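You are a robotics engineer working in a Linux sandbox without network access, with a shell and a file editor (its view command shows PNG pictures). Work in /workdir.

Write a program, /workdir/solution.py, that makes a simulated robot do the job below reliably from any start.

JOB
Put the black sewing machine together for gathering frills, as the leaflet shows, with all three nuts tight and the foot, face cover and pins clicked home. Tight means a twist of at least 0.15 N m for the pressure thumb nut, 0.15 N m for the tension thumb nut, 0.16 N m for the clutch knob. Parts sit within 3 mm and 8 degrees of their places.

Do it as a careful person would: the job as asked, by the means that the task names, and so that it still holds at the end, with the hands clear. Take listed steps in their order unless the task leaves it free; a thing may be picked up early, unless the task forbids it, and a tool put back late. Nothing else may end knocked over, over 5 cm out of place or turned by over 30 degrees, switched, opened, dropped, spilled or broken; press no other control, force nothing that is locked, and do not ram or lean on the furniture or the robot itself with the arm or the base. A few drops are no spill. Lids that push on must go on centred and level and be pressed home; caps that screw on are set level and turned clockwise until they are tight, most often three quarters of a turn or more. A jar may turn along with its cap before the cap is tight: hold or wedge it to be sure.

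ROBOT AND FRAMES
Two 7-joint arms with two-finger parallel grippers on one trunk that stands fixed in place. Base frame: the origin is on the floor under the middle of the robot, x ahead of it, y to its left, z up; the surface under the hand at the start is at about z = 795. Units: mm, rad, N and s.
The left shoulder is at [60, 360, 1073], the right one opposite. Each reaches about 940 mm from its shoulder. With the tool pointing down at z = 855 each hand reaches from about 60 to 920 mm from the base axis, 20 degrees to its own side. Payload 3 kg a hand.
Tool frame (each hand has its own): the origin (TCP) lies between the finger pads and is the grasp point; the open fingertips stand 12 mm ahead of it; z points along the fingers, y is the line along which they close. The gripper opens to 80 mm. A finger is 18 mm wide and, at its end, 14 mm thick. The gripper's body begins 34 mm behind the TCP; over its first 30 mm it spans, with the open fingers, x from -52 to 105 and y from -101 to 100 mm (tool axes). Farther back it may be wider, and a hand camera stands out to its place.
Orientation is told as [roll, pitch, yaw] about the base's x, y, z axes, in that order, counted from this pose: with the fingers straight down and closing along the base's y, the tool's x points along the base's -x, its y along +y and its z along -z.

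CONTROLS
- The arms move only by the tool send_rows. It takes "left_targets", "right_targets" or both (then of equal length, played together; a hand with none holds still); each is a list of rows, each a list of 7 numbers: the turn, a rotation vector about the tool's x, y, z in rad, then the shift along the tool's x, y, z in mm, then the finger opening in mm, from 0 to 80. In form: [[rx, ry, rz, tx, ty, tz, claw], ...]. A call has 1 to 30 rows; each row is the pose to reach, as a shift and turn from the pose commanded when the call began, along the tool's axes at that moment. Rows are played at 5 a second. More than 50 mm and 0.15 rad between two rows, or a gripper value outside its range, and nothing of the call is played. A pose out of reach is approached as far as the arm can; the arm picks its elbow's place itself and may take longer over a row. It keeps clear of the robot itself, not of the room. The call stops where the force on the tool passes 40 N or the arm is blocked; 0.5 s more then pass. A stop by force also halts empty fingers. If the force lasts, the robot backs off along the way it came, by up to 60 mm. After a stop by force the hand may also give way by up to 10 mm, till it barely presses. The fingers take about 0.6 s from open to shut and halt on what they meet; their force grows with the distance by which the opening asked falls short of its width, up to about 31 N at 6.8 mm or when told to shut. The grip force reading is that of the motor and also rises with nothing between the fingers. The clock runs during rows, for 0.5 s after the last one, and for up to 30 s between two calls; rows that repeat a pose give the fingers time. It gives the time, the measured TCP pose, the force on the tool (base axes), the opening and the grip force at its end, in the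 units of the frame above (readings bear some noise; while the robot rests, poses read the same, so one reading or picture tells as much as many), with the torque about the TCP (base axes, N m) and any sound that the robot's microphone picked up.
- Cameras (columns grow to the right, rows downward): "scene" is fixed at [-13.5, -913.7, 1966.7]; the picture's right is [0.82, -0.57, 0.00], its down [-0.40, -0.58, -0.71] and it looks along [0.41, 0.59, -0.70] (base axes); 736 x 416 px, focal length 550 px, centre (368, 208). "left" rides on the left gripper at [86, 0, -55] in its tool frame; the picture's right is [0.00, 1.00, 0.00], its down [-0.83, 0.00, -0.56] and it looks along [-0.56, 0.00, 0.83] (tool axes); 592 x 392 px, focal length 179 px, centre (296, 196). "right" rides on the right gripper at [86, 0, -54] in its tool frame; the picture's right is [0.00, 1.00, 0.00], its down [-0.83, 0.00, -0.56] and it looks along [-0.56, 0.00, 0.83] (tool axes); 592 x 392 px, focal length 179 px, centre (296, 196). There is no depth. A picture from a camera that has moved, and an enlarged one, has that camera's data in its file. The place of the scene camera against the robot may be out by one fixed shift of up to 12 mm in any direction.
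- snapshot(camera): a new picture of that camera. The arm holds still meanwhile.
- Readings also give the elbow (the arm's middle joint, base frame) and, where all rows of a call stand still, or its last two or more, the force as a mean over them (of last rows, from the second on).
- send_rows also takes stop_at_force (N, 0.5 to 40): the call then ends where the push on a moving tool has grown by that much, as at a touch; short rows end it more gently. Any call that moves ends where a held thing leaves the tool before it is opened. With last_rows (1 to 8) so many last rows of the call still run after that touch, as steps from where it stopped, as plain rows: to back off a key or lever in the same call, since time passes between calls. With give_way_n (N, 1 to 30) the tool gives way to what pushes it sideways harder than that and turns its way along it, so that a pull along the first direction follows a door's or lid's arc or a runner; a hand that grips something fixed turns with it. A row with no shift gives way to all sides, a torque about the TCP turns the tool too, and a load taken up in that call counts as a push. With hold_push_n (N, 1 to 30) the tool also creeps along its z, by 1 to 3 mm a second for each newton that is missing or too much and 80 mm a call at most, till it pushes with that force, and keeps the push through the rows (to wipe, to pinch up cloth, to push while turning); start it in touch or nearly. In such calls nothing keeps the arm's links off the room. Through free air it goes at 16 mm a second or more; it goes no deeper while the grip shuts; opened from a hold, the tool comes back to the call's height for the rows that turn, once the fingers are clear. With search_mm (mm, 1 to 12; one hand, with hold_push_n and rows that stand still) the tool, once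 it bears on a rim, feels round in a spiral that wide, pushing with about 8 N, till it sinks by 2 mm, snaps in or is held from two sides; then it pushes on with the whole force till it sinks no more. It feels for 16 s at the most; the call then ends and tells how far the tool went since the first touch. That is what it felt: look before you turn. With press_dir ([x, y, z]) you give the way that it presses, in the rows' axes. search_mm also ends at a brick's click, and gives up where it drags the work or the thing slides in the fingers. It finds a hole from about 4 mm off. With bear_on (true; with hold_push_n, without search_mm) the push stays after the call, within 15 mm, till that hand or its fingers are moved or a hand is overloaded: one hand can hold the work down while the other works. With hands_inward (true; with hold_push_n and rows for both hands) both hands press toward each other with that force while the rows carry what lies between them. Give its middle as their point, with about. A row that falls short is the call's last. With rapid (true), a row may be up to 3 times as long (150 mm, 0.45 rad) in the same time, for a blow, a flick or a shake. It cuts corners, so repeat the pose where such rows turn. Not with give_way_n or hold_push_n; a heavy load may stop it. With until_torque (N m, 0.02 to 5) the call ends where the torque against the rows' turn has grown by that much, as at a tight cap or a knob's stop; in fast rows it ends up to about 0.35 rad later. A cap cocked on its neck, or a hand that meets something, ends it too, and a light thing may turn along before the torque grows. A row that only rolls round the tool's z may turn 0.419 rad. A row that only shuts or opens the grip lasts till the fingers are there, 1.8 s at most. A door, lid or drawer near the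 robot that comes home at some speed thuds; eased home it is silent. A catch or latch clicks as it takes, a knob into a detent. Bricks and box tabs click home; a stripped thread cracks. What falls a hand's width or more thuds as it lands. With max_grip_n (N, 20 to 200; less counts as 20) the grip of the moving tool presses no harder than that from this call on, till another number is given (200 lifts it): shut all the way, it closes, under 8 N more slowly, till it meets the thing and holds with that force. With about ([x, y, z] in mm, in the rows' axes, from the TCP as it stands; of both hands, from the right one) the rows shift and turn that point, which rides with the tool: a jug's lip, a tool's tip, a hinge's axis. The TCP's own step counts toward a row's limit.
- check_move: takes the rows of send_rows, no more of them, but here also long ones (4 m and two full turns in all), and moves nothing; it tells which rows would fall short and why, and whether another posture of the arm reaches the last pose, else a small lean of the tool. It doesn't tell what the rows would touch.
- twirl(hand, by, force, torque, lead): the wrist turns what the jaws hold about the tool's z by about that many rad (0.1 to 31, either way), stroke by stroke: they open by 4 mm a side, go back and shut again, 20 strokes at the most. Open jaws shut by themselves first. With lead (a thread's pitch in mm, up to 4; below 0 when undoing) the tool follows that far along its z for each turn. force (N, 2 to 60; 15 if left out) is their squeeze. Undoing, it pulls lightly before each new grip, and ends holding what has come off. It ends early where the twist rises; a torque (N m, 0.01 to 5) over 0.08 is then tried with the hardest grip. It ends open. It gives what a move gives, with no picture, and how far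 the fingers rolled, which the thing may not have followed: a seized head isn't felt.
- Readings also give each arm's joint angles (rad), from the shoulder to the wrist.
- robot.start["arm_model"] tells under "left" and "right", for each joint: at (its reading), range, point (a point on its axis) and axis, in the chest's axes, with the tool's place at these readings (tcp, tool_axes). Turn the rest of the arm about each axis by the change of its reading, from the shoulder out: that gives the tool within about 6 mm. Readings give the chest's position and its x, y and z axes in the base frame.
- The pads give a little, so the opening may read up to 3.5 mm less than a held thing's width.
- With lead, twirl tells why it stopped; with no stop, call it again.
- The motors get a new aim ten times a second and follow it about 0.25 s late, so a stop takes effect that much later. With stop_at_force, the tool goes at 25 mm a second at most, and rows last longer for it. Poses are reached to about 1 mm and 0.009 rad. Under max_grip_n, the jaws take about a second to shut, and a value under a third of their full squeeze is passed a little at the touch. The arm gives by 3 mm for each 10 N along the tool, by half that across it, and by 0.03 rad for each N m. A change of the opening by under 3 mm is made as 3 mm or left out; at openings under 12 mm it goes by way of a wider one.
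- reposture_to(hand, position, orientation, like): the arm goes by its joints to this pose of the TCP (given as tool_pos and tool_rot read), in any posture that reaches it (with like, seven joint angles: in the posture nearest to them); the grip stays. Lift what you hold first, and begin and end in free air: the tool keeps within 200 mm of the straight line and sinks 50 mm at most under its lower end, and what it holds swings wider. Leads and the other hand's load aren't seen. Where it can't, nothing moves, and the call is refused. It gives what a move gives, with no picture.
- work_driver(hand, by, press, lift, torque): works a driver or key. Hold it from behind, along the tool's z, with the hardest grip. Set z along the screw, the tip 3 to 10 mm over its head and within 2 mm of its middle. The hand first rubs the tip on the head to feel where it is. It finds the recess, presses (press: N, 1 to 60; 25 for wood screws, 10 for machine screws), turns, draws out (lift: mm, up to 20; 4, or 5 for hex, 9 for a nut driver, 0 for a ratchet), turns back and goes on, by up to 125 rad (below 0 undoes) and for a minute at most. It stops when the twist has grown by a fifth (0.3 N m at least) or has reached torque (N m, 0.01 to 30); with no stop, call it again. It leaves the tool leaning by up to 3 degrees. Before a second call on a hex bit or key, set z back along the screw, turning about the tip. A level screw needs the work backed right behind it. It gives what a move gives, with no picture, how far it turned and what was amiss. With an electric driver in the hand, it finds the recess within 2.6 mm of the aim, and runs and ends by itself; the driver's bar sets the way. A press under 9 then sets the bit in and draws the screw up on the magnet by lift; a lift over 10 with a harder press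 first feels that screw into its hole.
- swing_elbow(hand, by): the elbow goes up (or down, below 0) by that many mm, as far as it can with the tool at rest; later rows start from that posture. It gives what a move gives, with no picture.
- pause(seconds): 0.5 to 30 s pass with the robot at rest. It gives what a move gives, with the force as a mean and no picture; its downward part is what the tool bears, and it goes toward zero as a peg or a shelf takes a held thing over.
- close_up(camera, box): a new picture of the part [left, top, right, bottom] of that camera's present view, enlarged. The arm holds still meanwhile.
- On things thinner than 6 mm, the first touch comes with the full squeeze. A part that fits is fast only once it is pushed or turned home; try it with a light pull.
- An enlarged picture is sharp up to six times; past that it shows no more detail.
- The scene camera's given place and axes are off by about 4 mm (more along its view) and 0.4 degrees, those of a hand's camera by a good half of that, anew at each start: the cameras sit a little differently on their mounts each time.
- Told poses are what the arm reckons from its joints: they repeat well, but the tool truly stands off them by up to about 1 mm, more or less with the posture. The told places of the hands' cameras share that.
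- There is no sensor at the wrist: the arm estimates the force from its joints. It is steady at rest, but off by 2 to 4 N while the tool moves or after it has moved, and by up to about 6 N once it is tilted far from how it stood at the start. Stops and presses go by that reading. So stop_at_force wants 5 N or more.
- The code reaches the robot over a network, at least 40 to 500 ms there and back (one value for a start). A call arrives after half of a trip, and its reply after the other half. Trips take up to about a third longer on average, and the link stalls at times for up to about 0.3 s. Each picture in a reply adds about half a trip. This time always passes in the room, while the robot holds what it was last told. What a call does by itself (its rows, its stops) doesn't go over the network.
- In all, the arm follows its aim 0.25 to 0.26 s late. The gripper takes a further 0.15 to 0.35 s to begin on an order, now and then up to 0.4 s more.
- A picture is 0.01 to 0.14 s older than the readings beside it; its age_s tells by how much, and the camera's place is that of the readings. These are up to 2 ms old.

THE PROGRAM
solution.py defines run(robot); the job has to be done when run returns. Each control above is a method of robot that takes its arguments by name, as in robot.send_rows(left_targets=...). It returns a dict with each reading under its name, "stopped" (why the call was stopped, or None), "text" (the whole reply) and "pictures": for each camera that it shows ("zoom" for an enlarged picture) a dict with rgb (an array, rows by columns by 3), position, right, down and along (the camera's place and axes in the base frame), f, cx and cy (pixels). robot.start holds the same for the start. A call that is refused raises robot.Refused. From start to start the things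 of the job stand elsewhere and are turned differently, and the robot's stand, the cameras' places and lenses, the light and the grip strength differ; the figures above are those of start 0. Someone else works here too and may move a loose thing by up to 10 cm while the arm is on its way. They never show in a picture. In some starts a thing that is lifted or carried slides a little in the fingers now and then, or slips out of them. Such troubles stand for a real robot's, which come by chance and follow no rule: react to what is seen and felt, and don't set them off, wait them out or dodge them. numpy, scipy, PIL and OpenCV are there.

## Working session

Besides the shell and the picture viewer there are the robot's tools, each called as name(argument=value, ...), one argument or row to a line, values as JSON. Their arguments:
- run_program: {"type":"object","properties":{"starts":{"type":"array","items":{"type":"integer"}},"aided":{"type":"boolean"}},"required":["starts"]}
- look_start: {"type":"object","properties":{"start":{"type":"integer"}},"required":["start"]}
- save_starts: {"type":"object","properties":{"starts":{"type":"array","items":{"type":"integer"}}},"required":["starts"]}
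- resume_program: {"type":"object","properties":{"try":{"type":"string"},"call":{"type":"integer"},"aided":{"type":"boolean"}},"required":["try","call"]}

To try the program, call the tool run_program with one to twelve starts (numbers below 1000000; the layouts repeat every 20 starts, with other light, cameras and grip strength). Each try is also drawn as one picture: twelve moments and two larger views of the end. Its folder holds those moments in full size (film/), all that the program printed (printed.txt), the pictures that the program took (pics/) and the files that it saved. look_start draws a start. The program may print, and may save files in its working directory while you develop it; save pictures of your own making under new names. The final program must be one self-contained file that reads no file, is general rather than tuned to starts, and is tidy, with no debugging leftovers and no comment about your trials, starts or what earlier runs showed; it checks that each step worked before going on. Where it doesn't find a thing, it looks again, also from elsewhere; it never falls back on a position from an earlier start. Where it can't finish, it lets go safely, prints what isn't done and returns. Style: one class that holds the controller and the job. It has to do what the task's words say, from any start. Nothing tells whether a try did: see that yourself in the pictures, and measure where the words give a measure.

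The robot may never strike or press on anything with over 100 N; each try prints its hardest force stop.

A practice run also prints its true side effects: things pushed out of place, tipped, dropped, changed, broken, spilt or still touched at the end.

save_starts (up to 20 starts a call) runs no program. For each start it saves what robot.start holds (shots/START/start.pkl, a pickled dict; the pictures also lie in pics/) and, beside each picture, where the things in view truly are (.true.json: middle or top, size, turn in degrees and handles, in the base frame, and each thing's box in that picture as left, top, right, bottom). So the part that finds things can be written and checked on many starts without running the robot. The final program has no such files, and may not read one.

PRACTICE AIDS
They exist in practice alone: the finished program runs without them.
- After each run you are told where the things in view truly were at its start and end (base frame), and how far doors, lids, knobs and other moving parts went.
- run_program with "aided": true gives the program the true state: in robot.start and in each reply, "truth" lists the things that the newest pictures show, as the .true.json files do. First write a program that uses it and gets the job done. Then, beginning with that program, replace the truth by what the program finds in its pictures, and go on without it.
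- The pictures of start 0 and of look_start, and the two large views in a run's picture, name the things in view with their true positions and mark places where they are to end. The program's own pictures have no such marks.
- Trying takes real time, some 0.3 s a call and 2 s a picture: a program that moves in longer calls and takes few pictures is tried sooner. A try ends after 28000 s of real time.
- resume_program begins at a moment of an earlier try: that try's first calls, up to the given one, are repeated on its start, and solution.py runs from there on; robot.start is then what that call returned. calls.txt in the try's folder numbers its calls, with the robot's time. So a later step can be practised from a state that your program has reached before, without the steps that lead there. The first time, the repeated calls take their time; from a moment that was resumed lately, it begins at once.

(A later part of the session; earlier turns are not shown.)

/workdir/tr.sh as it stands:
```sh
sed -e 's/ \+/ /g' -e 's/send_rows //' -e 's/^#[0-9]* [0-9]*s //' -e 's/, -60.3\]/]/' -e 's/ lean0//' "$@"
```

```bash
cd /workdir; cat src/g_hands.py
```

```text
    # ---------------------------------------------------------------- taking and putting down

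    def sight(self, hand, name, reach):
        """The part as the hand's camera sees it within so far of its place in the map, and the view."""
        kind, pose = self.parts[name]["kind"], self.parts[name]["pose"]
        x, y, z = KINDS[kind]["size"]
        view = self.shoot(hand, apply(pose, (0, 0, 0.7 * z)), 2 * (max(x, y) + reach) + 10 + z / 2)
        guesses = [pose] + [found for _, found in self.scan(view, kind, pose, (reach, reach))[:2]]
        found = [self.settle(view, kind, guess)[1] for guess in guesses]
        scores = self.likeness(view, kind, found)
        if scores.max() < 0.3:
            self.lose(name)
            raise RuntimeError("it is not where it was")
        turns = [found[scores.argmax()] @ turn(Z, angle) for angle in range(0, 360, KINDS[kind].get("period", 360))]
        pose = max(turns, key=lambda way: way[:3, 0] @ pose[:3, 0])
        return dict(self.parts[name], pose=pose, score=scores.max(), eye=view["pose"][:3, 3]), view

    def locate(self, hand, name):
        """Puts a part with clear edges right in the map by a look from as straight above as the hand can get."""
        if self.rolls(name):
            return
        here, eye = self.tool(hand), self.eye(hand)
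        aside = (self.parts[name]["pose"] - eye)[:3, 3] * (1, 1, 0)
        looks = [shift(*aside * share) @ shift(z=rise) @ here for share in (1, 0.8, 0.6, 0.4, 0.2) for rise in (0, 40)]
        look = next((look for look in looks if self.in_picture(look @ self.lens[hand], name) and self.may_go(hand, look)), None)
        if look is not None:
            self.exits[hand].append(here)
            self.move(hand, look)
        if not self.hidden(self.eye(hand), name):
            self.parts[name] = self.sight(hand, name, 8 if self.parts[name]["kind"] == "pin" else 25)[0]
        if look is not None:
            self.move(hand, self.exits[hand].pop())

    def inspect(self, name):
        """Puts a part that seems to lie right in the map by a look from straight above: from aslant its shape misleads."""
        place = self.parts[name]["pose"][:3, 3]
        for slant in (0, 0.15, 0.3, 0.6)[:4 if NAMES[name] == "pin" else 3]:
            for hand in sorted(HANDS, key=lambda hand: -self.slack(hand, shift(*place) @ DOWN)):
                offsets = [height * (Z + slant * self.homeward(hand, place)) for height in (190, 270, 350)]
                if self.face(hand, place, [offset for offset in offsets if not self.hidden(shift(*place + offset), name)]):
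                    part = self.identify(self.unexplained(self.shoot(hand, place, 150), name), place, guises(name), 35)
                    if part["score"] < 0.4:
                        self.refuted += [self.parts[name]] * 2
                        self.lose(name)
                        raise RuntimeError("it is not where it seemed to lie")
                    self.parts[name] = part
                    return

    def hidden(self, eye, name):
        """Whether the machine stands between the part's top and a camera at this pose."""
        part = self.parts[name]
        ray = np.linspace(part["pose"][:3, 3] + max(8, KINDS[part["kind"]]["size"][2]) * Z, eye[:3, 3], 60)
        return self.box_gap(ray[None], 0, self.fixed["bed"] + self.fixed["machine"])[0] < 3

    def in_picture(self, eye, name):
        """Whether a hand's camera at this pose has the whole of the part in its picture."""
        part = self.parts[name]
        x, y, z = apply(inv(eye), part["pose"][:3, 3])
        margin = min(30, max(KINDS[part["kind"]]["size"][:2])) + 8
        return abs(x) + margin < 1.5 * z and abs(y) + margin < z and not self.hidden(eye, name)

    def lose(self, name):
        self.refuted.append(self.parts.pop(name))
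        self.last_seen.setdefault(name, self.refuted[-1]["pose"])

    @staticmethod
    def shade(view, pose):
        """How light a reel's thread is beside its upper flange."""
        toward = unit((view["pose"] - pose)[:3, 3] * (1, 1, 0))
        sides = np.array([apply(turn(Z, angle), toward) for angle in range(-40, 41, 10)])
        thread, flange = (np.nanmedian(sample(view, pose[:3, 3] + radius * sides + np.reshape(heights, (-1, 1, 1)) * Z))
                          for radius, heights in ((14.5, (15, 20, 25, 30)), (12, (42,))))
        return thread / flange

    def bring(self, hand, planner, *arguments):
        """Takes the hand to the start of a way that the planner finds for it, and gives that way."""
        for _ in range(3):
            _, way, q = planner(hand, *arguments)
            if way is not None and self.travel(hand, q):
                self.exits[hand] = [way[0]]
                return way
            if way is not None:
                self.bar(hand, q)
        raise RuntimeError(f"the {hand} arm has no free way there")

    def pick(self, hand, name, hold):
        """Takes the part with this hold and lifts it."""
        self.withdraw(hand)
        self.grip(hand, self.open_width(name, hold))
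        over, goal = self.bring(hand, self.plan_pick, name, hold)
        back, planned = (over - goal)[:3, 3], self.parts[name]["pose"]
        shows = abs(back @ Z) > 0.9 * np.linalg.norm(back) and not self.rolls(name)
        if shows:
            self.locate(hand, name)
        goal = self.parts[name]["pose"] @ inv(planned) @ goal
        if np.linalg.norm((goal - over)[:3, 3] + back) > 6:
            raise RuntimeError("it has been moved")
        self.move(hand, shift(*0.45 * back) @ goal)
        if shows and NAMES[name] != "pin" and not self.hidden(self.eye(hand), name):
            self.look_again(hand, name, hold)
        self.reach(hand, shift(*3 * unit(back)) @ goal, 4, stop_at_force=10)
        tips = apply(goal, 12 * Z)
        low = tips[2] - 9 * abs(goal[2, 0]) < self.ground("case", tips)[2, 3] + 1.5
        deepest = shift(*-2 * low * unit(back)) @ goal
        free = self.slide(hand, -(3 + 2 * low) * unit(back), 0.7, stop_at_force=6)
        if not free and (self.tool(hand) - goal)[:3, 3] @ unit(back) > 2:
            free = self.move(hand, deepest, 0.7, stop_at_force=6)
        if low or not free:
            self.slide(hand, 0.9 * unit(back))
        if abs(self.grip(hand, 0) - self.width(name, hold)) > 4:
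            self.grip(hand, self.open_width(name, hold))
            self.refuted.append(self.parts[name])
            self.lose(name)
            raise RuntimeError("the fingers did not get it")
        part, slip = self.parts[name], untwist(inv(goal) @ self.tool(hand)) * (0, 1, 0, 1, 0, 1)
        self.take(hand, name, hold @ twist(slip))
        if not self.slide(hand, 10 * Z, 4, stop_at_force=22):
            self.release(hand, part, Z)
            self.lose(name)
            raise RuntimeError("it does not come up")
        self.move(hand, self.exits[hand].pop(), 15)

    def look_again(self, hand, name, hold):
        """Checks by a second look, from aslant, that the part is still there and as high as was thought."""
        first, (second, view) = self.parts[name], self.sight(hand, name, 12)
        apart = (second["pose"] - first["pose"])[:3, 3]
        if np.linalg.norm(apart) > 3.5:
            steep, slant = (ray / ray[2] for ray in (part["eye"] - part["pose"][:3, 3] for part in (first, second)))
            rise = apart @ (steep - slant) / ((steep - slant) @ (steep - slant))
            rise = np.clip(rise, self.machine[2, 3] + TABLE - first["pose"][2, 3], 15)
            agree = np.linalg.norm(apart - rise * (steep - slant)) < 3.5
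            if not agree or abs(rise) > 1.5:
                self.parts[name] = dict(first, pose=shift(*rise * steep) @ first["pose"]) if agree else second
                self.refuted += [second] * (not agree)
                raise RuntimeError("it is not quite where it seemed to be")
        if name == "reel 1" and "felt 2" in self.done and first["kind"] == "reel" and hold[2, 2] < -0.99:
            first["shade"] = self.shade(view, second["pose"])
            if first["shade"] > self.parts.get("reel 2", {}).get("shade", 0.34):
                self.swap_reels()
                raise RuntimeError("this is the lighter reel")

    def swap_reels(self):
        reels = {name: self.parts.pop(name) for name in ("reel 1", "reel 2") if name in self.parts}
        self.parts.update({"reel 2" if name == "reel 1" else "reel 1": part for name, part in reels.items()})

    def take(self, hand, name, hold):
        """Enters in the map that the hand has the part, in this hold."""
        self.taken[name] = self.parts.pop(name, None)
        self.held[hand], self.pinch[hand] = (name, hold), self.now[hand + "_opening"]
        edges = KINDS[NAMES[name]]["edges"][0][::3, :3]
        points = apply(inv(hold), np.vstack([edges, edges * (1, 1, 0)]))
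        self.load[hand] = np.c_[points, np.full(len(points), 10 if name == "wheel" else 4)]

    def carried(self, hand):
        """The pose of the part that the hand holds."""
        return self.tool(hand) @ inv(self.held[hand][1])

    def let_go(self, hand, part):
        """Enters in the map where the hand's part now is, or with None that it is lost."""
        self.last_seen[self.held[hand][0]] = self.carried(hand)
        name, _ = self.held.pop(hand)
        self.load[hand] = np.zeros((0, 4))
        if part:
            self.parts[name] = part

    def release(self, hand, part, out):
        """Opens the fingers round the part, enters it in the map and draws the hand out this way."""
        name, hold = self.held[hand]
        self.let_go(hand, part)
        self.grip(hand, self.width(name, hold) + (5 if name in ("case", "bobbin") else 9))
        self.slide(hand, 12 * out, 4)
        self.withdraw(hand)

    def put_down(self, hand, spot):
        name, hold = self.held[hand]
        _, goal = self.bring(hand, self.plan_pick, name, hold, spot)
        self.reach(hand, shift(z=35) @ goal, 15)
        if not self.slide(hand, -23 * Z, 3, stop_at_force=8):
            self.shunned.append(spot["pose"][:3, 3])
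            raise RuntimeError("something stands where it was to be put")
        self.slide(hand, -16 * Z, 1, stop_at_force=6)
        there = self.carried(hand) @ inv(upright(spot))
        pose = shift(*there[:2, 3], spot["pose"][2, 3]) @ turn(Z, np.degrees(roll_pitch_yaw(there)[2]))
        self.release(hand, dict(spot, pose=pose), Z)
        self.locate(hand, name)

    def drag(self, hand, touch, name, vector):
        """Draws the part along the ground with the shut fingers, which press on its top."""
        self.withdraw(hand)
        self.grip(hand, 0)
        self.bring(hand, self.plan_drag, touch, name, vector)
        self.locate(hand, name)
        part = self.parts[name]
        self.reach(hand, shift(z=7) @ part["pose"] @ touch, 6, stop_at_force=10)
        self.slide(hand, -11 * Z, 0.7, stop_at_force=6)
        self.exits[hand] = [shift(*vector) @ self.exits[hand][0]]
        self.slide(hand, vector, 4, hold_push_n=5, press_dir=(-self.tool(hand)[2, :3]).tolist())
        self.parts[name] = dict(part, pose=shift(*vector) @ part["pose"])
        self.withdraw(hand)
        self.locate(hand, name)

    # ---------------------------------------------------------------- fitting

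    def way_out(self, name):
        return -self.seat(name)[:3, 0] if name == "foot" else self.seat(name)[:3, 2]

    def depth(self, hand):
        """How far the held part still is from its seat, along its way in."""
        name = self.held[hand][0]
        return (self.carried(hand) - self.seat(name))[:3, 3] @ self.way_out(name)

    def approach(self, hand, name, hold):
        """Brings the hand before the part's seat, and gives its way in."""
        way = self.bring(hand, self.plan_fit, name, hold)
        if name == "foot":
            self.exits[hand].append(way.pop(1))
            self.move(hand, self.exits[hand][-1])
        return way

    def fit(self, hand, way):
        """Puts the held part on its seat by this way, makes it fast there and lets go."""
        name, _ = self.held[hand]
        step, out = STEPS[name], self.way_out(name)
        self.heard = ""
        self.insert(hand, shift(*out * (step["meets"] + 5 - step.get("ends", 0))) @ way[1])
        if name == "plate":
            self.press(hand, -out, 9, 16, circle=2.8)
        if step.get("screw"):
            self.screw(hand)
        if step.get("click") and name != "foot":
            self.click(hand, -out)
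        if name == "foot":
            self.release(hand, None, out)
            self.push_foot_home(hand, way)
        else:
            self.done.append(name)
            self.release(hand, placed(NAMES[name], self.seat(name)), out)
        if not step.get("screw") and not step.get("click"):
            self.check_seat(hand, name)

    def insert(self, hand, before):
        """Feels the held part into its hole or onto its stud, from this pose of the tool and from beside it."""
        name = self.held[hand][0]
        step, out = STEPS[name], self.way_out(name)
        ends = step.get("ends", 0)
        aim = ends - (0 if step.get("drop") or name == "foot" else 3)
        across = self.seat(name)[:3, 1]
        for aside in (0 * across, -across, across, np.cross(out, across), np.cross(across, out)):
            if self.depth(hand) > step["meets"]:
                self.reach(hand, shift(*1.6 * aside) @ before, 15)
            for search in (0, 3, 5)[:2 if aside.any() else 3]:
                if search:
                    self.press(hand, -out, 10, search_mm=search)
                if self.depth(hand) > aim + 0.5 and "snap" not in self.heard:
                    self.slide(hand, -out * (self.depth(hand) - aim), 1.5, stop_at_force=9)
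                if self.depth(hand) < ends + step.get("play", 2.5) or "snap" in self.heard:
                    return
            self.slide(hand, out * (step["meets"] + 5 - self.depth(hand)), 4)
        raise RuntimeError("it does not go in")

    def click(self, hand, way):
        """Presses until the catch is heard, at last a little deeper than the arm's sense of force asks."""
        for force, deeper in ((26, 0), (30, 0), (30, 1.5), (30, 2.5)):
            self.press(hand, way, force, 12)
            if deeper and "snap" not in self.heard:
                self.slide(hand, deeper * way, 0.5)
            if "snap" in self.heard:
                return
        raise RuntimeError("it did not click home")

    def screw(self, hand):
        """Turns the held nut until it is tight, and tries that with a firm grip. One that binds early is undone."""
        name, hold = self.held[hand]
        turned = 0
        for _ in range(9):
            twirled = self.call("twirl", hand, by=12.5, force=15, torque=0.25, lead=1.0)
            turned += twirled["fingers rolled"]
            depth, there = self.depth(hand), inv(self.seat(name)) @ self.carried(hand)
            due = shift(z=max(0, STEPS[name]["ends"] - turned / (2 * np.pi))) @ turn(Z, np.degrees(roll_pitch_yaw(there)[2]))
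            self.claw[hand] = twirled[hand + "_opening"]
            if np.linalg.norm((there - due)[:3, 3]) > 1.2:
                self.move(hand, self.seat(name) @ due @ hold, 1.5, stop_at_force=10)
            if "rose" in str(twirled["stopped"]):
                self.grip(hand, 0)
                if self.play(hand, [(0, 0, 0.012 * k, 0, 0, 0) for k in range(1, 26)], until_torque=0.2):
                    continue
                if turned > 22 or depth < 3 or name in self.resumed:
                    return
                self.call("twirl", hand, by=-turned - 7, force=30, lead=-1.0)
                break
        self.grip(hand, 0)
        raise RuntimeError("it does not get tight")

    def push_foot_home(self, hand, way):
        """Pushes the foot, which sits loosely on its peg, with the shut fingers until it clicks."""
        ahead = -self.way_out("foot")
        self.grip(hand, 0)
        self.exits[hand] = [way[0], shift(*-40 * ahead) @ way[1]]
        self.move(hand, self.exits[hand][-1])
        self.reach(hand, shift(*-17 * ahead - Z) @ way[1], 15)
        self.slide(hand, 15 * ahead, 1.5, stop_at_force=10)
        self.click(hand, ahead)
        self.parts["foot"] = placed("foot", self.seat("foot"))
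        self.done.append("foot")
        self.withdraw(hand)

    def seen_seated(self, hand, name, depth):
        """Whether the hand's camera shows the part on its seat, or so far before it at the most."""
        step, kind = STEPS[name], NAMES[name]
        seat = self.seat(name) @ turn(Z, step.get("rolls", (0,))[0])
        view = self.shoot(hand, apply(seat, 5 * Z), 2 * max(KINDS[kind]["size"]) + 25 + depth)
        offsets = [shift(x, y, z) for x, y, _ in plane(np.eye(4), (1.5, 1.5), 0.5).reshape(-1, 3) for z in np.arange(-3.5, depth, 0.5)]
        return self.likeness(view, kind, seat @ offsets).max() > step.get("plainness", 0.28)

    def check_seat(self, hand, name):
        """Looks whether the part has stayed on its seat. Its step is open again if it is found loose.

        The plate, which may lie cocked in its opening, is then taken anew from there.
        """
        if self.seen_seated(hand, name, STEPS[name].get("play", 2.5) + 2) or self.doubted.count(name) > 2:
            return
        self.doubted.append(name)
        self.done.remove(name)
        if name == "plate":
            self.parts[name] = placed(name, self.seat(name) @ turn(Z, STEPS[name]["rolls"][0]))
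            return
        seated = self.parts.pop(name)
        self.attempt(self.look_round, name)
        if any(twin not in self.parts for twin in NAMES if NAMES[twin] == NAMES[name] and twin not in self.done):
            self.parts[name] = seated
            self.done.append(name)

    def resume(self, name):
        """Goes on with a part that slipped out before its seat, if it is there; one to be made fast is felt for."""
        step = STEPS[name]
        del self.last_seen[name]
        for _, hand, hold in self.takers(name)[:1]:
            self.withdraw(hand)
            self.grip(hand, step["width"] + 8)
            way = self.approach(hand, name, hold)
            if step.get("screw") or step.get("click"):
                self.move(hand, way[1], 3, stop_at_force=8)
                if abs(self.grip(hand, 0) - step["width"]) < 2.5:
                    self.resumed.add(name)
                    self.take(hand, name, hold)
                    self.fit(hand, way)
                else:
                    self.grip(hand, step["width"] + 8)
            elif self.seen_seated(hand, name, step["meets"]):
                self.parts[name] = placed(NAMES[name], self.seat(name))
                self.done.append(name)
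```

run_program(
  starts=[270,271,272,273],
  aided=false,
)

```text
start 270: the program ran to its end; ended at 2124 s after 819 calls; force stops 2, the hardest at 40 N; side effects: none; picture: runs/033_start270/film.png
truly, at the start (base frame, mm): bobbin case middle [648.0, 353.0, 745.0], turned -4.0 degrees; wound bobbin middle [602.0, 198.0, 746.0], turned 117.0 degrees; bobbin cover plate middle [356.0, 541.0, 747.0], turned 132.0 degrees; long spring middle [354.0, -208.0, 749.0], turned 138.0 degrees; tension disc middle [452.0, 446.0, 758.0], turned -82.0 degrees; tension disc middle [460.0, 391.0, 758.0], turned -82.0 degrees; short spring middle [273.0, 58.0, 746.0], turned 99.0 degrees; spoked hand wheel middle [284.0, -339.0, 754.0], turned -158.0 degrees; clutch washer middle [467.0, 337.0, 758.0], turned -82.0 degrees; spool felt middle [512.0, 454.0, 758.0], turned -82.0 degrees; cotton reel middle [455.0, -287.0, 761.0], turned 163.0 degrees; spool felt middle [519.0, 399.0, 758.0], turned -82.0 degrees; cotton reel middle [526.0, -223.0, 761.0], turned -37.0 degrees; gathering foot middle [233.0, 129.0, 756.0], turned -126.0 degrees; face cover middle [285.0, 412.0, 751.0], turned 148.0 degrees; pressure thumb nut middle [253.0, 9.0, 748.0], turned -176.0 degrees
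truly, at the end (base frame, mm): bobbin case middle [441.0, 208.0, 783.0], turned -15.0 degrees; wound bobbin middle [441.0, 209.0, 788.0], turned -170.0 degrees; bobbin cover plate middle [441.0, 208.0, 803.0], turned -90.0 degrees; long spring middle [441.0, 145.0, 1013.0], turned 81.0 degrees; tension disc middle [403.0, 143.0, 917.0], turned 90.0 degrees; tension disc middle [407.0, 143.0, 917.0], turned 90.0 degrees; short spring middle [395.0, 143.0, 917.0], turned 90.0 degrees; spoked hand wheel middle [440.0, -129.0, 946.0], turned -180.0 degrees; clutch washer middle [440.0, -145.0, 945.0], turned 0.0 degrees; spool felt middle [440.0, -13.0, 997.0], turned -142.0 degrees; cotton reel middle [441.0, 54.0, 1020.0], turned 132.0 degrees; spool felt middle [440.0, 54.0, 997.0], turned -172.0 degrees; cotton reel middle [441.0, -13.0, 1020.0], turned -158.0 degrees; gathering foot middle [432.0, 149.0, 819.0], turned -90.0 degrees; face cover middle [440.0, 174.0, 933.0], turned 180.0 degrees; pressure thumb nut middle [440.0, 145.0, 1031.0], turned 166.0 degrees
The machine is put together.

start 271: the program ran to its end; ended at 2364 s after 918 calls; force stops 0; side effects: none; picture: runs/033_start271/film.png
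truly, at the start (base frame, mm): bobbin case middle [331.0, 327.0, 745.0], turned 118.0 degrees; wound bobbin middle [484.0, 628.0, 746.0], turned 82.0 degrees; bobbin cover plate middle [383.0, 484.0, 747.0], turned -36.0 degrees; long spring middle [324.0, 26.0, 749.0], turned -17.0 degrees; tension disc middle [634.0, 638.0, 758.0], turned -96.0 degrees; tension disc middle [629.0, 583.0, 758.0], turned -96.0 degrees; short spring middle [465.0, 538.0, 746.0], turned -75.0 degrees; spoked hand wheel middle [473.0, -133.0, 754.0], turned -15.0 degrees; clutch washer middle [623.0, 528.0, 758.0], turned -96.0 degrees; spool felt middle [694.0, 632.0, 758.0], turned -96.0 degrees; cotton reel middle [605.0, -148.0, 761.0], turned 1.0 degrees; spool felt middle [689.0, 577.0, 758.0], turned -96.0 degrees; cotton reel middle [534.0, 9.0, 761.0], turned 108.0 degrees; gathering foot middle [389.0, 332.0, 756.0], turned -87.0 degrees; face cover middle [464.0, 712.0, 751.0], turned -6.0 degrees; pressure thumb nut middle [432.0, 621.0, 748.0], turned 163.0 degrees
truly, at the end (base frame, mm): bobbin case middle [540.0, 409.0, 783.0], turned -165.0 degrees; wound bobbin middle [539.0, 409.0, 788.0], turned -23.0 degrees; bobbin cover plate middle [541.0, 408.0, 803.0], turned -90.0 degrees; long spring middle [324.0, 26.0, 749.0], turned -17.0 degrees; tension disc middle [562.0, 199.0, 802.0], turned -74.0 degrees; tension disc middle [507.0, 343.0, 917.0], turned 90.0 degrees; spoked hand wheel middle [473.0, -133.0, 754.0], turned -15.0 degrees; clutch washer middle [623.0, 528.0, 758.0], turned -96.0 degrees; spool felt middle [694.0, 632.0, 758.0], turned -96.0 degrees; cotton reel middle [605.0, -148.0, 761.0], turned 1.0 degrees; spool felt middle [689.0, 577.0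, 758.0], turned -96.0 degrees; cotton reel middle [534.0, 9.0, 761.0], turned 108.0 degrees; gathering foot middle [533.0, 349.0, 819.0], turned -90.0 degrees; face cover middle [540.0, 374.0, 933.0], turned -1.0 degrees; pressure thumb nut middle [432.0, 621.0, 748.0], turned 163.0 degrees; tension thumb nut middle [309.0, -31.0, 746.0], turned 155.0 degrees
plate - it does not go in
plate - it slipped out of the fingers
plate - it does not go in
disc 2 - it slipped out of the fingers
disc 2 - the fingers did not get it
disc 2 - no arm can take it to its seat
disc 2 - no arm can take it to its seat
disc 2 - no arm can take it to its seat
disc 2 - no arm can take it to its seat
disc 2 - no arm can take it to its seat
disc 2 - no arm can take it to its seat
Giving up: the disc 2 was not found
Not done: disc 2, short_spring, tension_nut, long_spring, pressure_nut, wheel, washer, knob, pin 1, pin 2, felt 1, felt 2, reel 1, reel 2

start 272: the program ran to its end; ended at 2233 s after 908 calls; force stops 0; side effects: none; picture: runs/033_start272/film.png
truly, at the start (base frame, mm): bobbin case middle [363.0, 361.0, 745.0], turned -100.0 degrees; wound bobbin middle [459.0, 365.0, 746.0], turned -156.0 degrees; bobbin cover plate middle [247.0, 242.0, 747.0], turned -84.0 degrees; long spring middle [595.0, -68.0, 749.0], turned -14.0 degrees; tension disc middle [554.0, 251.0, 758.0], turned -68.0 degrees; tension disc middle [575.0, 200.0, 758.0], turned -68.0 degrees; short spring middle [461.0, -277.0, 746.0], turned 126.0 degrees; spoked hand wheel middle [278.0, -383.0, 754.0], turned 57.0 degrees; clutch washer middle [595.0, 148.0, 758.0], turned -68.0 degrees; spool felt middle [610.0, 273.0, 758.0], turned -68.0 degrees; cotton reel middle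 [403.0, -256.0, 761.0], turned -91.0 degrees; spool felt middle [630.0, 222.0, 758.0], turned -68.0 degrees; cotton reel middle [430.0, -463.0, 761.0], turned 115.0 degrees; gathering foot middle [250.0, 42.0, 756.0], turned -112.0 degrees; face cover middle [362.0, 224.0, 751.0], turned 9.0 degrees; pressure thumb nut middle [414.0, -304.0, 748.0], turned -114.0 degrees
truly, at the end (base frame, mm): bobbin case middle [441.0, 109.0, 783.0], turned -24.0 degrees; wound bobbin middle [441.0, 110.0, 788.0], turned 179.0 degrees; bobbin cover plate middle [440.0, 108.0, 803.0], turned 90.0 degrees; long spring middle [441.0, 45.0, 1013.0], turned 136.0 degrees; tension disc middle [403.0, 43.0, 917.0], turned -90.0 degrees; tension disc middle [407.0, 43.0, 917.0], turned -90.0 degrees; spoked hand wheel middle [440.0, -229.0, 946.0], turned 0.0 degrees; clutch washer middle [440.0, -245.0, 945.0], turned 180.0 degrees; spool felt middle [441.0, -46.0, 997.0], turned 170.0 degrees; cotton reel middle [440.0, -45.0, 1020.0], turned -77.0 degrees; spool felt middle [440.0, -113.0, 997.0], turned -159.0 degrees; cotton reel middle [441.0, -112.0, 1020.0], turned 115.0 degrees; gathering foot middle [432.0, 49.0, 819.0], turned -90.0 degrees; face cover middle [440.0, 74.0, 933.0], turned 179.0 degrees; pressure thumb nut middle [440.0, 45.0, 1031.0], turned -44.0 degrees; tension thumb nut middle [383.0, 43.0, 918.0], turned 90.0 degrees
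bobbin - it is not where it was
short_spring - the right hand met something
The machine is put together.

start 273: the program ran to its end; ended at 1980 s after 849 calls; force stops 0; side effects: none; picture: runs/033_start273/film.png
truly, at the start (base frame, mm): bobbin case middle [341.0, 619.0, 745.0], turned 38.0 degrees; wound bobbin middle [270.0, 511.0, 746.0], turned 5.0 degrees; bobbin cover plate middle [403.0, 444.0, 747.0], turned 156.0 degrees; long spring middle [673.0, 190.0, 749.0], turned -70.0 degrees; tension disc middle [608.0, 443.0, 758.0], turned -71.0 degrees; tension disc middle [626.0, 391.0, 758.0], turned -71.0 degrees; short spring middle [269.0, 7.0, 746.0], turned -140.0 degrees; spoked hand wheel middle [416.0, -288.0, 754.0], turned 127.0 degrees; clutch washer middle [644.0, 339.0, 758.0], turned -71.0 degrees; spool felt middle [665.0, 462.0, 758.0], turned -71.0 degrees; cotton reel middle [557.0, -314.0, 761.0], turned -60.0 degrees; spool felt middle [683.0, 410.0, 758.0], turned -71.0 degrees; cotton reel middle [583.0, -403.0, 761.0], turned -1.0 degrees; gathering foot middle [345.0, 291.0, 756.0], turned -103.0 degrees; face cover middle [497.0, 634.0, 751.0], turned -28.0 degrees; pressure thumb nut middle [334.0, 208.0, 748.0], turned 115.0 degrees
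truly, at the end (base frame, mm): bobbin case middle [490.0, 259.0, 783.0], turned 26.0 degrees; wound bobbin middle [491.0, 260.0, 788.0], turned 66.0 degrees; bobbin cover plate middle [491.0, 258.0, 803.0], turned -90.0 degrees; long spring middle [490.0, 194.0, 1013.0], turned 88.0 degrees; tension disc middle [457.0, 193.0, 917.0], turned -90.0 degrees; tension disc middle [453.0, 193.0, 917.0], turned -90.0 degrees; short spring middle [445.0, 193.0, 917.0], turned 90.0 degrees; spoked hand wheel middle [490.0, -79.0, 946.0], turned -180.0 degrees; clutch washer middle [490.0, -95.0, 945.0], turned 0.0 degrees; spool felt middle [490.0, 103.0, 997.0], turned -161.0 degrees; cotton reel middle [490.0, 103.0, 1020.0], turned -58.0 degrees; spool felt middle [490.0, 36.0, 997.0], turned 167.0 degrees; cotton reel middle [489.0, 37.0, 1020.0], turned -1.0 degrees; gathering foot middle [482.0, 199.0, 819.0], turned -90.0 degrees; face cover middle [490.0, 224.0, 933.0], turned 0.0 degrees; pressure thumb nut middle [490.0, 195.0, 1031.0], turned 66.0 degrees
case - it is not where it was
The machine is put together.
```

```bash
cd /workdir; cat iss.sh; cat runs/033_start271/trace.txt | cut -c1-330
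```

```text
for f in "$@"; do echo "== $f"; sh tr.sh runs/$f/trace.txt | grep -E "${PAT:-!!|>>|GAVE|REFUSED|make_room|survey|S5\(|Error}" | sed -E 's/\(([-0-9.]+) ([-0-9.]+) ([-0-9.]+)\|[^)]*\)/(\3)/g' | awk '{ if (length($0)>300) print substr($0,1,200) " ... " substr($0,length($0)-90); else print }' | uniq -c | sed 's/^ *1 //'; done
#89 178s survey [540.3 270.9 800.1] missing [] low {}
#103 214s pick case l lean20 [-209.8, 54.6, -60.3] [0.61 1.1 28d] [0.55 0.3 54d] o 29.8
#117 236s    fit case l stop(-0.8 0.9 -0.8|-1 -1 1) free(0.1 0.1 27.5|-1 -1 -1)
#132 260s pick bobbin l lean15 [-55.5, 356.4, -60.3] [0.75 0.7 17d] [0.90 0.6 50d] o 18.2
#144 279s    fit bobbin l stop(0.4 -0.4 1.4|0 -0 1) free(-0.6 0.0 30.7|-1 -1 -2)
#160 305s pick plate l lean15 [-157.4, 213.4, -60.3] [0.90 1.0 18d] [0.62 0.1 50d] o 7.4
#196 409s    fit plate l stop(0.1 0.7 7.2|-0 0 0) S3(0.4 -0.3 4.3|-1 -1 1) stop(0.4 -0.3 4.3|-1 -1 0) S5(-0.9 -1.6 4.2|-0 1 0) stop(-0.9 -1.5 4.2|-0 1 0) stop(-0.3 -1.2 6.0|-0 0 -1) S3(-0.6 -1.3 3.2|-1 0 0) stop(-0.6 -1.3 3.2|-0 1 -0) stop(0.3 1.6 7.4|-1 0 -0) S3(-0.5 -0.8 2.9|-1 -0 1) stop(-0.5 -0.7 2.9|-0 -1 0) stop(-1.7 -0.8 
#196 409s !! advance plate RuntimeError it does not go in
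#204 425s !! advance plate RuntimeError it slipped out of the fingers
#204 425s >> search plate [-175.2, -560.4, -43.3]
#210 436s >> found plate [-179.1, -553.8, -60.3] 0.83 
#225 466s pick plate l lean15 [-179.1, -553.8, -60.3] [0.91 0.9 18d] [0.77 0.5 50d] o 7.4
#262 560s    fit plate l stop(0.4 0.7 6.4|-1 -0 1) S3(-0.5 0.1 6.1|-1 -0 0) stop(-0.5 -0.2 6.1|-0 -0 -0) S5(-0.1 -0.3 3.6|-1 -2 1) stop(-0.0 -0.3 3.5|-1 -2 1) stop(0.3 -1.8 7.7|-1 -0 1) S3(-0.8 -0.5 4.6|0 0 -0) stop(-0.7 -0.4 4.4|-1 -0 1) stop(0.2 2.2 8.1|-1 -1 -0) S3(2.3 -1.6 3.3|-0 0 3) stop(2.2 -1.4 3.2|-1 1 2) stop(-0.8 -0.3
#262 560s !! advance plate RuntimeError it does not go in
#277 590s    put plate [-175.4, -558.5, -60.3] [0.91 2.0 17d]
#290 607s pick plate l lean15 [-175.4, -558.5, -60.3] [0.90 0.2 17d] [0.77 0.1 50d] o 7.4
#303 633s    fit plate l stop(-0.2 0.0 0.4|-1 -1 0) P(0.4 -1.1 0.4|-0 -2 5) free(-0.5 -0.4 25.2|-2 0 -0)
#320 662s pick foot r lean18 [-142.8, 60.6, -60.3] [0.74 0.9 19d] [0.61 0.9 48d] o 13.4
#330 681s    put foot [-77.2, 122.5, 0.0] [0.79 2.5 37d]
#340 698s pick foot r lean58 [-77.2, 122.5, 0.0] o 13.1
#358 730s    fit foot r stop(-10.0 -0.5 -0.5|-2 -2 0) S3(-2.1 -0.9 -0.4|-3 -2 1) free(-45.0 -0.4 0.1|-0 -2 -0) free(-69.2 0.1 21.3|-1 -2 1) free(-9.0 0.6 -1.8|-5 -2 1) P(-7.3 1.0 -1.5|-26 -13 2)snap free(-32.2 -1.1 -0.2|-0 -2 0) free(-69.3 0.1 21.7|-1 -2 0)
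#377 761s pick cover l lean0 [-76.6, 441.1, -60.3] [0.59 0.7 0d] [0.85 0.3 38d] o 17.0
#392 785s    fit cover l free(-0.0 -0.1 -0.2|0 1 6) P(0.3 0.0 -2.5|-2 5 25)snap free(-0.0 -0.4 29.7|-0 1 1)
#405 807s pick disc 1 l lean0 [88.1, 312.7, -44.1] [0.86 0.8 0d] [0.76 0.9 40d] o 25.6
#418 833s    put disc 1 [-124.3, -260.5, -60.3] [0.80 0.4 13d]
#435 861s pick disc 1 r lean0 [-124.3, -260.5, -60.3] [0.79 0.3 13d] [0.68 0.5 40d] o 25.6
#453 895s    fit disc 1 r stop(-0.6 0.1 33.3|-0 -1 2) S3(-0.0 -0.8 -0.4|0 -2 1) free(0.1 -0.7 -0.5|1 -3 5) free(-0.5 0.1 54.4|1 -2 0)
#470 934s pick disc 2 l lean0 [93.7, 367.0, -44.1] [0.90 0.4 0d] [0.79 0.7 41d] o 25.3
#473 943s !! advance disc 2 RuntimeError it slipped out of the fingers
#473 943s >> search disc 2 [66.7, -69.7, 242.9]
#478 949s >> found disc [35.5, -69.4, 0.0] 0.91 
#490 982s pick disc 2 l lean45 [35.5, -69.4, 0.0] o 40.0
#490 982s !! advance disc 2 RuntimeError the fingers did not get it
#490 982s >> search disc 2 [66.7, -69.7, 242.9]
#539 1128s >> found disc [21.1, -71.3, 0.0] 0.69 
#539 1128s !! advance disc 2 RuntimeError no arm can take it to its seat
#539 1128s >> search disc 2 [66.7, -69.7, 242.9]
#588 1299s >> found disc [21.0, -71.2, 0.0] 0.71 
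#588 1299s !! advance disc 2 RuntimeError no arm can take it to its seat
#588 1299s >> search disc 2 [66.7, -69.7, 242.9]
#634 1469s >> found disc [20.9, -71.4, 0.0] 0.7 
#634 1469s !! advance disc 2 RuntimeError no arm can take it to its seat
#634 1469s >> search disc 2 [66.7, -69.7, 242.9]
#681 1629s >> found disc [21.2, -71.3, 0.0] 0.7 
#681 1629s !! advance disc 2 RuntimeError no arm can take it to its seat
#681 1629s >> search disc 2 [66.7, -69.7, 242.9]
#728 1790s >> found disc [21.1, -71.1, 0.0] 0.73 
#728 1790s !! advance disc 2 RuntimeError no arm can take it to its seat
#728 1790s >> search disc 2 [66.7, -69.7, 242.9]
#774 1951s >> found disc [21.1, -71.1, 0.0] 0.71 
#774 1951s !! advance disc 2 RuntimeError no arm can take it to its seat
#774 1951s >> search disc 2 [66.7, -69.7, 242.9]
#916 2355s !! advance disc 2 Hopeless the disc 2 was not found
#918 2364s >> end 6 wall 3513 cpu 1187
```

View /workdir/runs/033_start271/film.png

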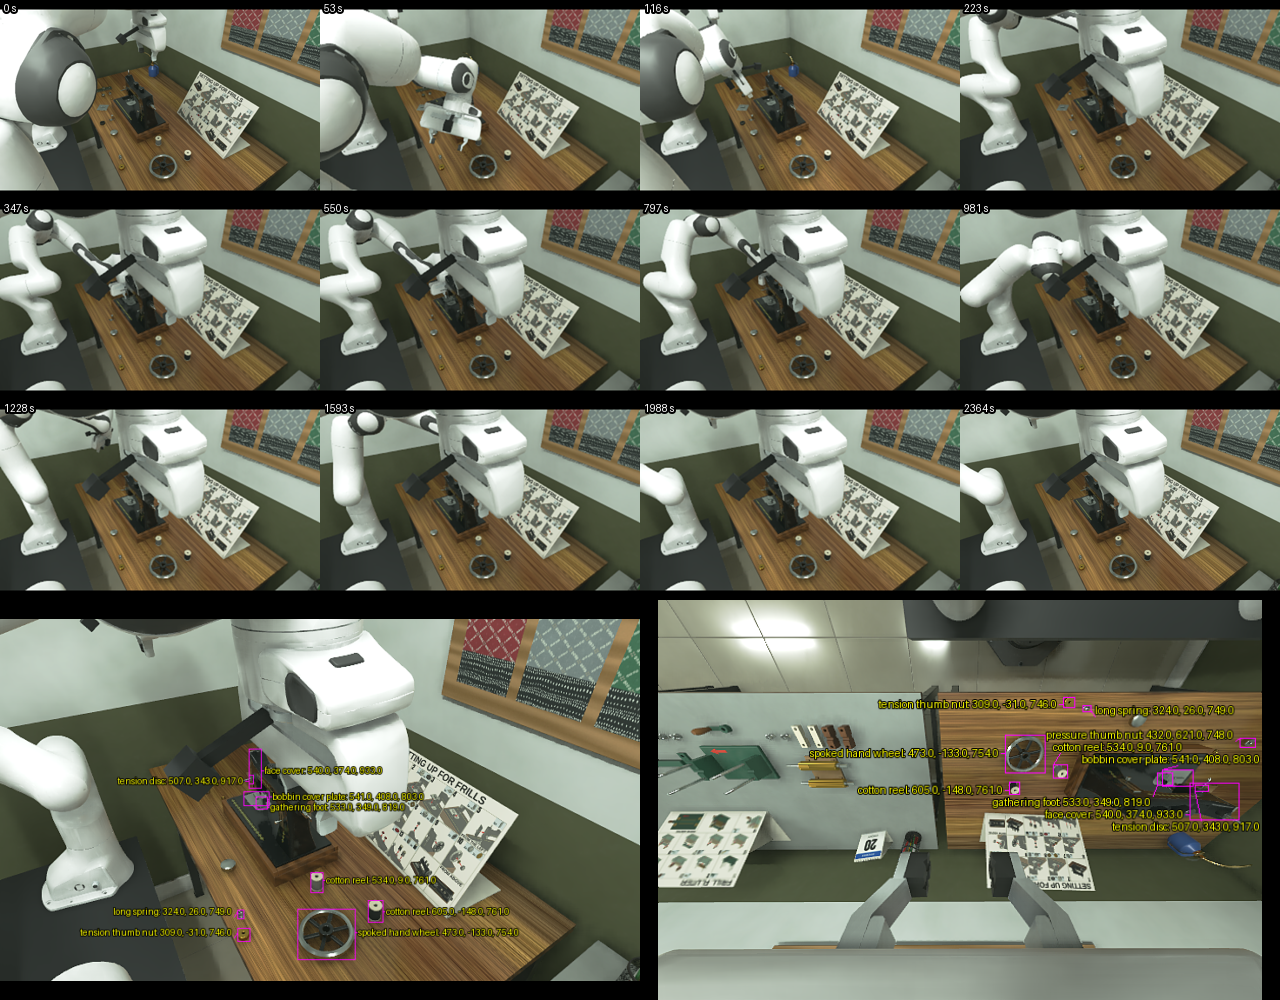

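```bash
cd /workdir; cat ed.py; sh iss.sh 033_start270 033_start272 033_start273; grep -n "^47[0-9]\|^48[0-2]" runs/033_start271/calls.txt | cut -c1-150; ls runs/033_start271; cat drop2.py | head -60
```

```text
def sub(f,a,b,n=1):
    s=open('/workdir/src/'+f).read(); assert s.count(a)>=1,(f,a); assert n==0 or s.count(a)==n,(f,a,s.count(a)); open('/workdir/src/'+f,'w').write(s.replace(a,b))
def between(f,a,b,new):
    s=open('/workdir/src/'+f).read(); i=s.index(a); j=s.index(b,i) if b else len(s); open('/workdir/src/'+f,'w').write(s[:i]+new+s[j:])
m,d,e,f,g,h='c_motion.py','d_eyes.py','e_parts.py','f_plan.py','g_hands.py','h_job.py'
== 033_start270
survey [440.5 71.6 800.1] missing [] low {}
>> left the force on the tool passed its limit at 40 N (th [1.2, 141.9, -2.2]
>> right the force on the tool passed its limit at 40 N (th [-175.2, -235.9, -47.6]
 REFUSED reposture_to it found no way there; nothing left [-0.61 -0.17 1.06 2.05 0.09 0.94 -0.98] [-1.29 0.26 1.24 2.67 -0.58 0.45 -3.19]
>> end 20 wall 2716 cpu 123
== 033_start272
survey [439.1 -29.5 800. ] missing [] low {}
make_room reel 1
!! advance bobbin RuntimeError it is not where it was
>> search bobbin [19.5, 393.1]
>> found bobbin [59.5, 327.6] 0.95 
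!! advance short_spring RuntimeError the right hand met something
fit wheel r stop(29.5) S3(19.6) stop(19.5) S5(1.9) stop(1.9) free(50.2)
>> end 20 wall 2858 cpu 145
== 033_start273
survey [490.2 120.3 800.3] missing [] low {}
make_room pressure_nut
!! advance case RuntimeError it is not where it was
>> search case [-149.2, 498.3]
>> found case [-179.2, 444.6] 0.86 
>> end 20 wall 2589 cpu 115
470:470 933.7 s send_rows
471:471 939.1 s reposture_to
472:472 941.1 s reposture_to
473:473 942.7 s send_rows
474:474 945.2 s reposture_to
475:475 948.6 s reposture_to
476:476 948.9 s close_up
477:477 952.9 s close_up
478:478 953.3 s close_up
479:479 959.6 s send_rows
480:480 963.3 s reposture_to
481:481 967.5 s reposture_to
482:482 969.0 s reposture_to
calls.txt
film
film.png
log.pkl
map.pkl
pics
printed.txt
solution.py
trace.txt
views.log
class Drop(Dev):
    armed=False
    def approach(s,hand,name,hold):
        if s.armed:
            _,way,q=s.plan_fit(hand,name,hold); s.withdraw(hand); s.park(other(hand))
            path=s.route(hand,q,True) or s.route(hand,q,False)
            L=np.r_[0,np.cumsum([np.abs(b-a).max() for a,b in zip(path,path[1:])])]; u=s.rng.uniform(0.25,1.0)*L[-1]
            for k,(a,b) in enumerate(zip(path,path[1:])):
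                if L[k]<u: s.run_joints(hand,a,a+(b-a)*min(1,(u-L[k])/(L[k+1]-L[k])),True)
            P=s.carried(hand); s.armed=False; s.let_go(hand,None); s.grip(hand,s.pinch[hand]+12); s.robot.pause(seconds=1)
            s.say('== dropped',name,s.M(P)); raise RuntimeError('dropped')
        return super().approach(hand,name,hold) if name[:3]=='pin' else None
    def fit(s,hand,way):
        name=s.held[hand][0]
        if name[:3]=='pin': super().fit(hand,way)
        s.ok=True
        if hand in s.held: s.put_down(hand,s.parking_spot(hand))
    def resume(s,name): del s.last_seen[name]; s.say('>> would resume'); s.ok=True; s.done.append(name)
    def inspect(s,name):
        s.notes=[]
        try: super().inspect(name)
        finally: s.say('   inspect',name in s.parts and s.M(s.parts[name]['pose']),*s.notes)
    def plan_askew(s,name):
        a=s.parts[name]['pose']; r=super().plan_askew(name); s.say('   askew',bool(r),(untwist(inv(a)@s.parts[name]['pose'])*57.3)[2].round()); return r
def run(robot):
    J=begin(Drop,robot,0); J.rng=rng=np.random.default_rng(int(robot.start['right_tool_pos'][0]*10+robot.start['left_tool_pos'][1]*100))
    J.find_machine(); J.calibrate(); J.find_leaflet(); J.survey(); t0=time.time()
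    names=['pin 1','pin 2']+list(rng.permutation(['long_spring','reel 1','pressure_nut','short_spring','tension_nut','knob','felt 1','cover','washer','bobbin','disc 1','case','plate']))
    for name in map(str,names):
        if time.time()-t0>1000: break
        J.doing=name; t1=time.time()
        try:
            J.ok=False; J.armed=True
            for _ in range(20):
                if not J.ok or J.held: J.attempt(J.advance,name)
                if time.time()-t1>500: break
            J.say('== RESULT',name,J.ok,round(time.time()-t1))
            if not J.ok and name not in J.done: J.done.append(name)
        except Hopeless as e:
            J.say('== RESULT',name,'LOST'); J.done.append(name)
    for h in HANDS: J.attempt(J.clear_hand,h)
```

```bash
cd /workdir; for r in runs/028_* runs/026_* runs/025_*; do echo $r $(grep ">> end" $r/trace.txt) $(stat -c %y $r/trace.txt | cut -c12-19) $(stat -c %y $r/map.pkl | cut -c12-19); done; uptime; nproc; ps aux --sort=-%cpu | head -5
```

```text
runs/028_start241 #873 2250s >> end 20 wall 2634 cpu 106 23:15:41 22:36:07
runs/028_start243 #946 2313s >> end 14 wall 2823 cpu 347 23:17:53 22:34:30
runs/028_start246 #787 1956s >> end 20 wall 2257 cpu 79 23:08:57 22:35:21
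runs/028_start249 #784 1919s >> end 20 wall 2327 cpu 151 23:10:34 22:35:51
runs/028_start252 #845 1741s >> end 9 wall 2273 cpu 405 23:08:43 22:34:04
runs/028_start253 #873 2010s >> end 20 wall 2405 cpu 104 23:10:54 22:34:54
runs/028_start254 #980 2350s >> end 20 wall 2768 cpu 132 23:17:28 22:35:22
runs/028_start256 #1141 2791s >> end 20 wall 3242 cpu 279 23:24:52 22:34:42
runs/028_start258 #796 1912s >> end 20 wall 2321 cpu 104 23:10:01 22:35:21
runs/028_start259 #805 1773s >> end 20 wall 2241 cpu 98 23:08:40 22:34:58
runs/026_start220 #1249 2789s >> end 20 wall 3283 cpu 335 22:02:25 21:11:14
runs/026_start223 #536 1124s >> end 1 wall 1422 cpu 401 21:31:23 21:11:15
runs/026_start224 #796 2002s >> end 20 wall 2274 cpu 94 21:46:19 21:11:55
runs/026_start230 #889 1981s >> end 20 wall 2394 cpu 122 21:47:36 21:11:04
runs/026_start231 #1001 2558s >> end 20 wall 3002 cpu 195 21:58:28 21:12:05
runs/026_start235 #412 989s >> end 1 wall 1173 cpu 293 21:27:16 21:11:35
runs/025_start220 #490 1083s >> end 0 wall 1564 cpu 383 19:47:00 19:25:36
runs/025_start222 #951 2005s >> end 20 wall 2670 cpu 168 20:04:32 19:24:53
runs/025_start223 #687 1265s >> end 1 wall 1977 cpu 473 19:52:23 19:23:48
runs/025_start224 #743 1712s >> end 8 wall 2362 cpu 364 19:58:47 19:23:25
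runs/025_start225 #741 1689s >> end 20 wall 2041 cpu 78 19:54:50 19:25:34
runs/025_start227 #737 1605s >> end 20 wall 1992 cpu 78 19:53:15 19:24:46
runs/025_start228 #784 1999s >> end 20 wall 2546 cpu 101 20:01:50 19:24:28
runs/025_start230 #990 2302s >> end 10 wall 3272 cpu 578 20:15:28 19:25:54
runs/025_start231 #740 1458s >> end 1 wall 2185 cpu 526 19:57:21 19:25:55
runs/025_start235 #1796 4094s >> end 15 wall 5335 cpu 910 20:48:21 19:26:21
runs/025_start236 #884 2115s >> end 20 wall 2667 cpu 84 20:04:32 19:25:28
runs/025_start237 #818 1766s >> end 20 wall 2257 cpu 90 19:57:42 19:24:59
 02:47:38 up 15:57,  0 users,  load average: 0.06, 0.23, 0.43
2
USER       PID %CPU %MEM    VSZ   RSS TTY      STAT START   TIME COMMAND
agent    13357  9.5  0.0   5908  3140 ?        S    02:47   0:00 bash /dev/fd/3
root      2385  0.4  0.0      0     0 ?        I    Dec24   4:01 [kdamond.0]
root         1  0.4  0.3  67188 14684 ?        S<Ll Dec24   4:15 /process_api --firecracker-init --addr 0.0.0.0:2024 --max-ws-buffer-size 32768 --block-local-connections --log-vsock-port 5002 --control-vsock-port 5001 --listen-vsock-port 2024 --tcp-readiness-only --auth-required
```

```bash
cd /workdir; grep -B3 -A6 "met something" runs/033_start272/trace.txt | cut -c1-260; grep -B2 -A2 "40 N" runs/033_start270/trace.txt | cut -c1-260; cat lg2.py; grep -n "fit plate" runs/033_start271/trace.txt
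```

```text
#347 672s pick disc 2 l lean0 [114.9, 280.0, -44.1] [0.93 0.6 1d] [0.82 0.4 39d] o 25.4
#365 703s    fit disc 2 l stop(0.2 -0.4 1.0|-1 -2 0) free(-0.5 0.4 51.5|-0 -4 -2)
#376 725s pick short_spring r lean15 [21.0, -247.6, -60.3] [0.67 0.4 39d] [0.53 0.1 51d] o 29.2
#376 725s !! advance short_spring RuntimeError the right hand met something
#388 747s pick short_spring r lean15 [21.4, -247.5, -60.3] [0.68 0.5 39d] [0.52 1.7 51d] o 15.8
#403 777s    put short_spring [-177.5, -33.6, -60.3] [0.76 2.5 18d]
#419 805s pick short_spring l lean0 [-177.5, -33.6, -60.3] [0.77 0.4 0d] [0.66 0.6 39d] o 16.0
#439 838s    fit short_spring l stop(-0.2 -0.8 0.5|-1 -3 1) free(-0.3 -0.5 47.2|-0 -3 1)
#453 867s pick tension_nut l lean0 [-149.0, -126.3, -60.3] [0.61 1.3 25d] [0.69 0.2 39d] o 26.0
#473 1060s    fit tension_nut l stop(0.7 -0.9 6.9|0 -3 1) T12.5(0.2 -0.8 5.2|-1 -3 1) T12.5(-0.5 -0.8 2.6|0 -4 -1) T12.5(-0.3 -0.8 0.1|-1 -4 -1) T0.4(0.1 -0.8 0.3|0 -3 -2) U(stop roll -0.02 M -0.14>-0.12) free(0.4 -0.4 35.3|-2 -3 -1)
#86 163s survey [440.5  71.6 800.1] missing [] low {}
#99 203s pick case l lean20 [206.8, 282.4, -60.3] [0.85 0.4 19d] [0.79 0.2 54d] o 29.2
#106 216s       >> send_rows left the force on the tool passed its limit at 40 N (th  [1.2, 141.9, -2.2]
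#111 222s    fit case l stop(-0.7 0.0 -1.2|0 -1 1) free(0.1 0.5 28.5|1 1 -2)
#125 244s pick bobbin l lean15 [160.9, 126.8, -60.3] [0.90 0.3 18d] [0.79 0.1 50d] o 18.2
--
#263 508s pick disc 1 l lean0 [18.9, 319.8, -44.1] [0.81 0.5 0d] [0.75 0.1 40d] o 25.5
#277 537s    put disc 1 [-174.8, -235.1, -60.3] [0.73 0.5 7d]
#290 561s       >> send_rows right the force on the tool passed its limit at 40 N (th  [-175.2, -235.9, -47.6]
#294 567s pick disc 1 r lean0 [-174.8, -235.1, -60.3] [0.79 0.8 7d] [0.66 0.7 40d] o 25.5
#309 596s    fit disc 1 r free(0.2 0.2 0.8|3 -4 7) free(-0.5 -0.5 54.2|1 -2 0)
from job import *
import pickle,sys,glob
d=glob.glob('runs/'+sys.argv[1])[0]; M=pickle.load(open(d+'/map.pkl','rb'))['machine']; a,b=int(sys.argv[2]),int(sys.argv[3]); f=open(d+'/log.pkl','rb')
while True:
    try: n,name,kw,r=pickle.load(f)
    except EOFError: break
    if a<=n<=b and name!='close_up':
        h=kw.get('hand') or ('left' if 'left_targets' in kw else 'right')
        print(n,r['time'],name[:5],h[0],len(kw.get(h+'_targets',[])),apply(inv(M),r[h+'_tool_pos']).round(1).tolist(),'F',r[h+'_ft_force'],'o',r[h+'_opening'],r[h+'_gripper_force'],(r['stopped'] or '').replace('the force on the tool ','')[:60],r.get('heard',''),*[f'{k[:6]}={v}' for k,v in kw.items() if k in('stop_at_force','hold_push_n','search_mm')])
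7:#196 409s    fit plate l stop(0.1 0.7 7.2|-0 0 0) S3(0.4 -0.3 4.3|-1 -1 1) stop(0.4 -0.3 4.3|-1 -1 0) S5(-0.9 -1.6 4.2|-0 1 0) stop(-0.9 -1.5 4.2|-0 1 0) stop(-0.3 -1.2 6.0|-0 0 -1) S3(-0.6 -1.3 3.2|-1 0 0) stop(-0.6 -1.3 3.2|-0 1 -0) stop(0.3 1.6 7.4|-1 0 -0) S3(-0.5 -0.8 2.9|-1 -0 1) stop(-0.5 -0.7 2.9|-0 -1 0) stop(-1.7 -0.8 5.1|0 -1 0) S3(-6.3 -0.4 3.3|-1 -2 3) stop(-5.7 -0.4 3.1|-1 -1 2) stop(0.7 -0.4 4.1|-4 -2 -1) S3(0.2 -0.6 3.0|-3 0 2) stop(0.2 -0.7 3.0|-1 0 1)
13:#262 560s    fit plate l stop(0.4 0.7 6.4|-1 -0 1) S3(-0.5 0.1 6.1|-1 -0 0) stop(-0.5 -0.2 6.1|-0 -0 -0) S5(-0.1 -0.3 3.6|-1 -2 1) stop(-0.0 -0.3 3.5|-1 -2 1) stop(0.3 -1.8 7.7|-1 -0 1) S3(-0.8 -0.5 4.6|0 0 -0) stop(-0.7 -0.4 4.4|-1 -0 1) stop(0.2 2.2 8.1|-1 -1 -0) S3(2.3 -1.6 3.3|-0 0 3) stop(2.2 -1.4 3.2|-1 1 2) stop(-0.8 -0.3 3.4|1 -3 1) S3(0.2 -1.3 3.3|-1 -0 0) stop(0.2 -1.3 3.2|-2 -0 1) stop(1.7 0.7 7.7|-2 -1 0) S3(-0.8 -1.2 3.6|0 -0 0) stop(-0.7 -1.1 3.5|-1 0 0)
17:#303 633s    fit plate l stop(-0.2 0.0 0.4|-1 -1 0) P(0.4 -1.1 0.4|-0 -2 5) free(-0.5 -0.4 25.2|-2 0 -0)
```

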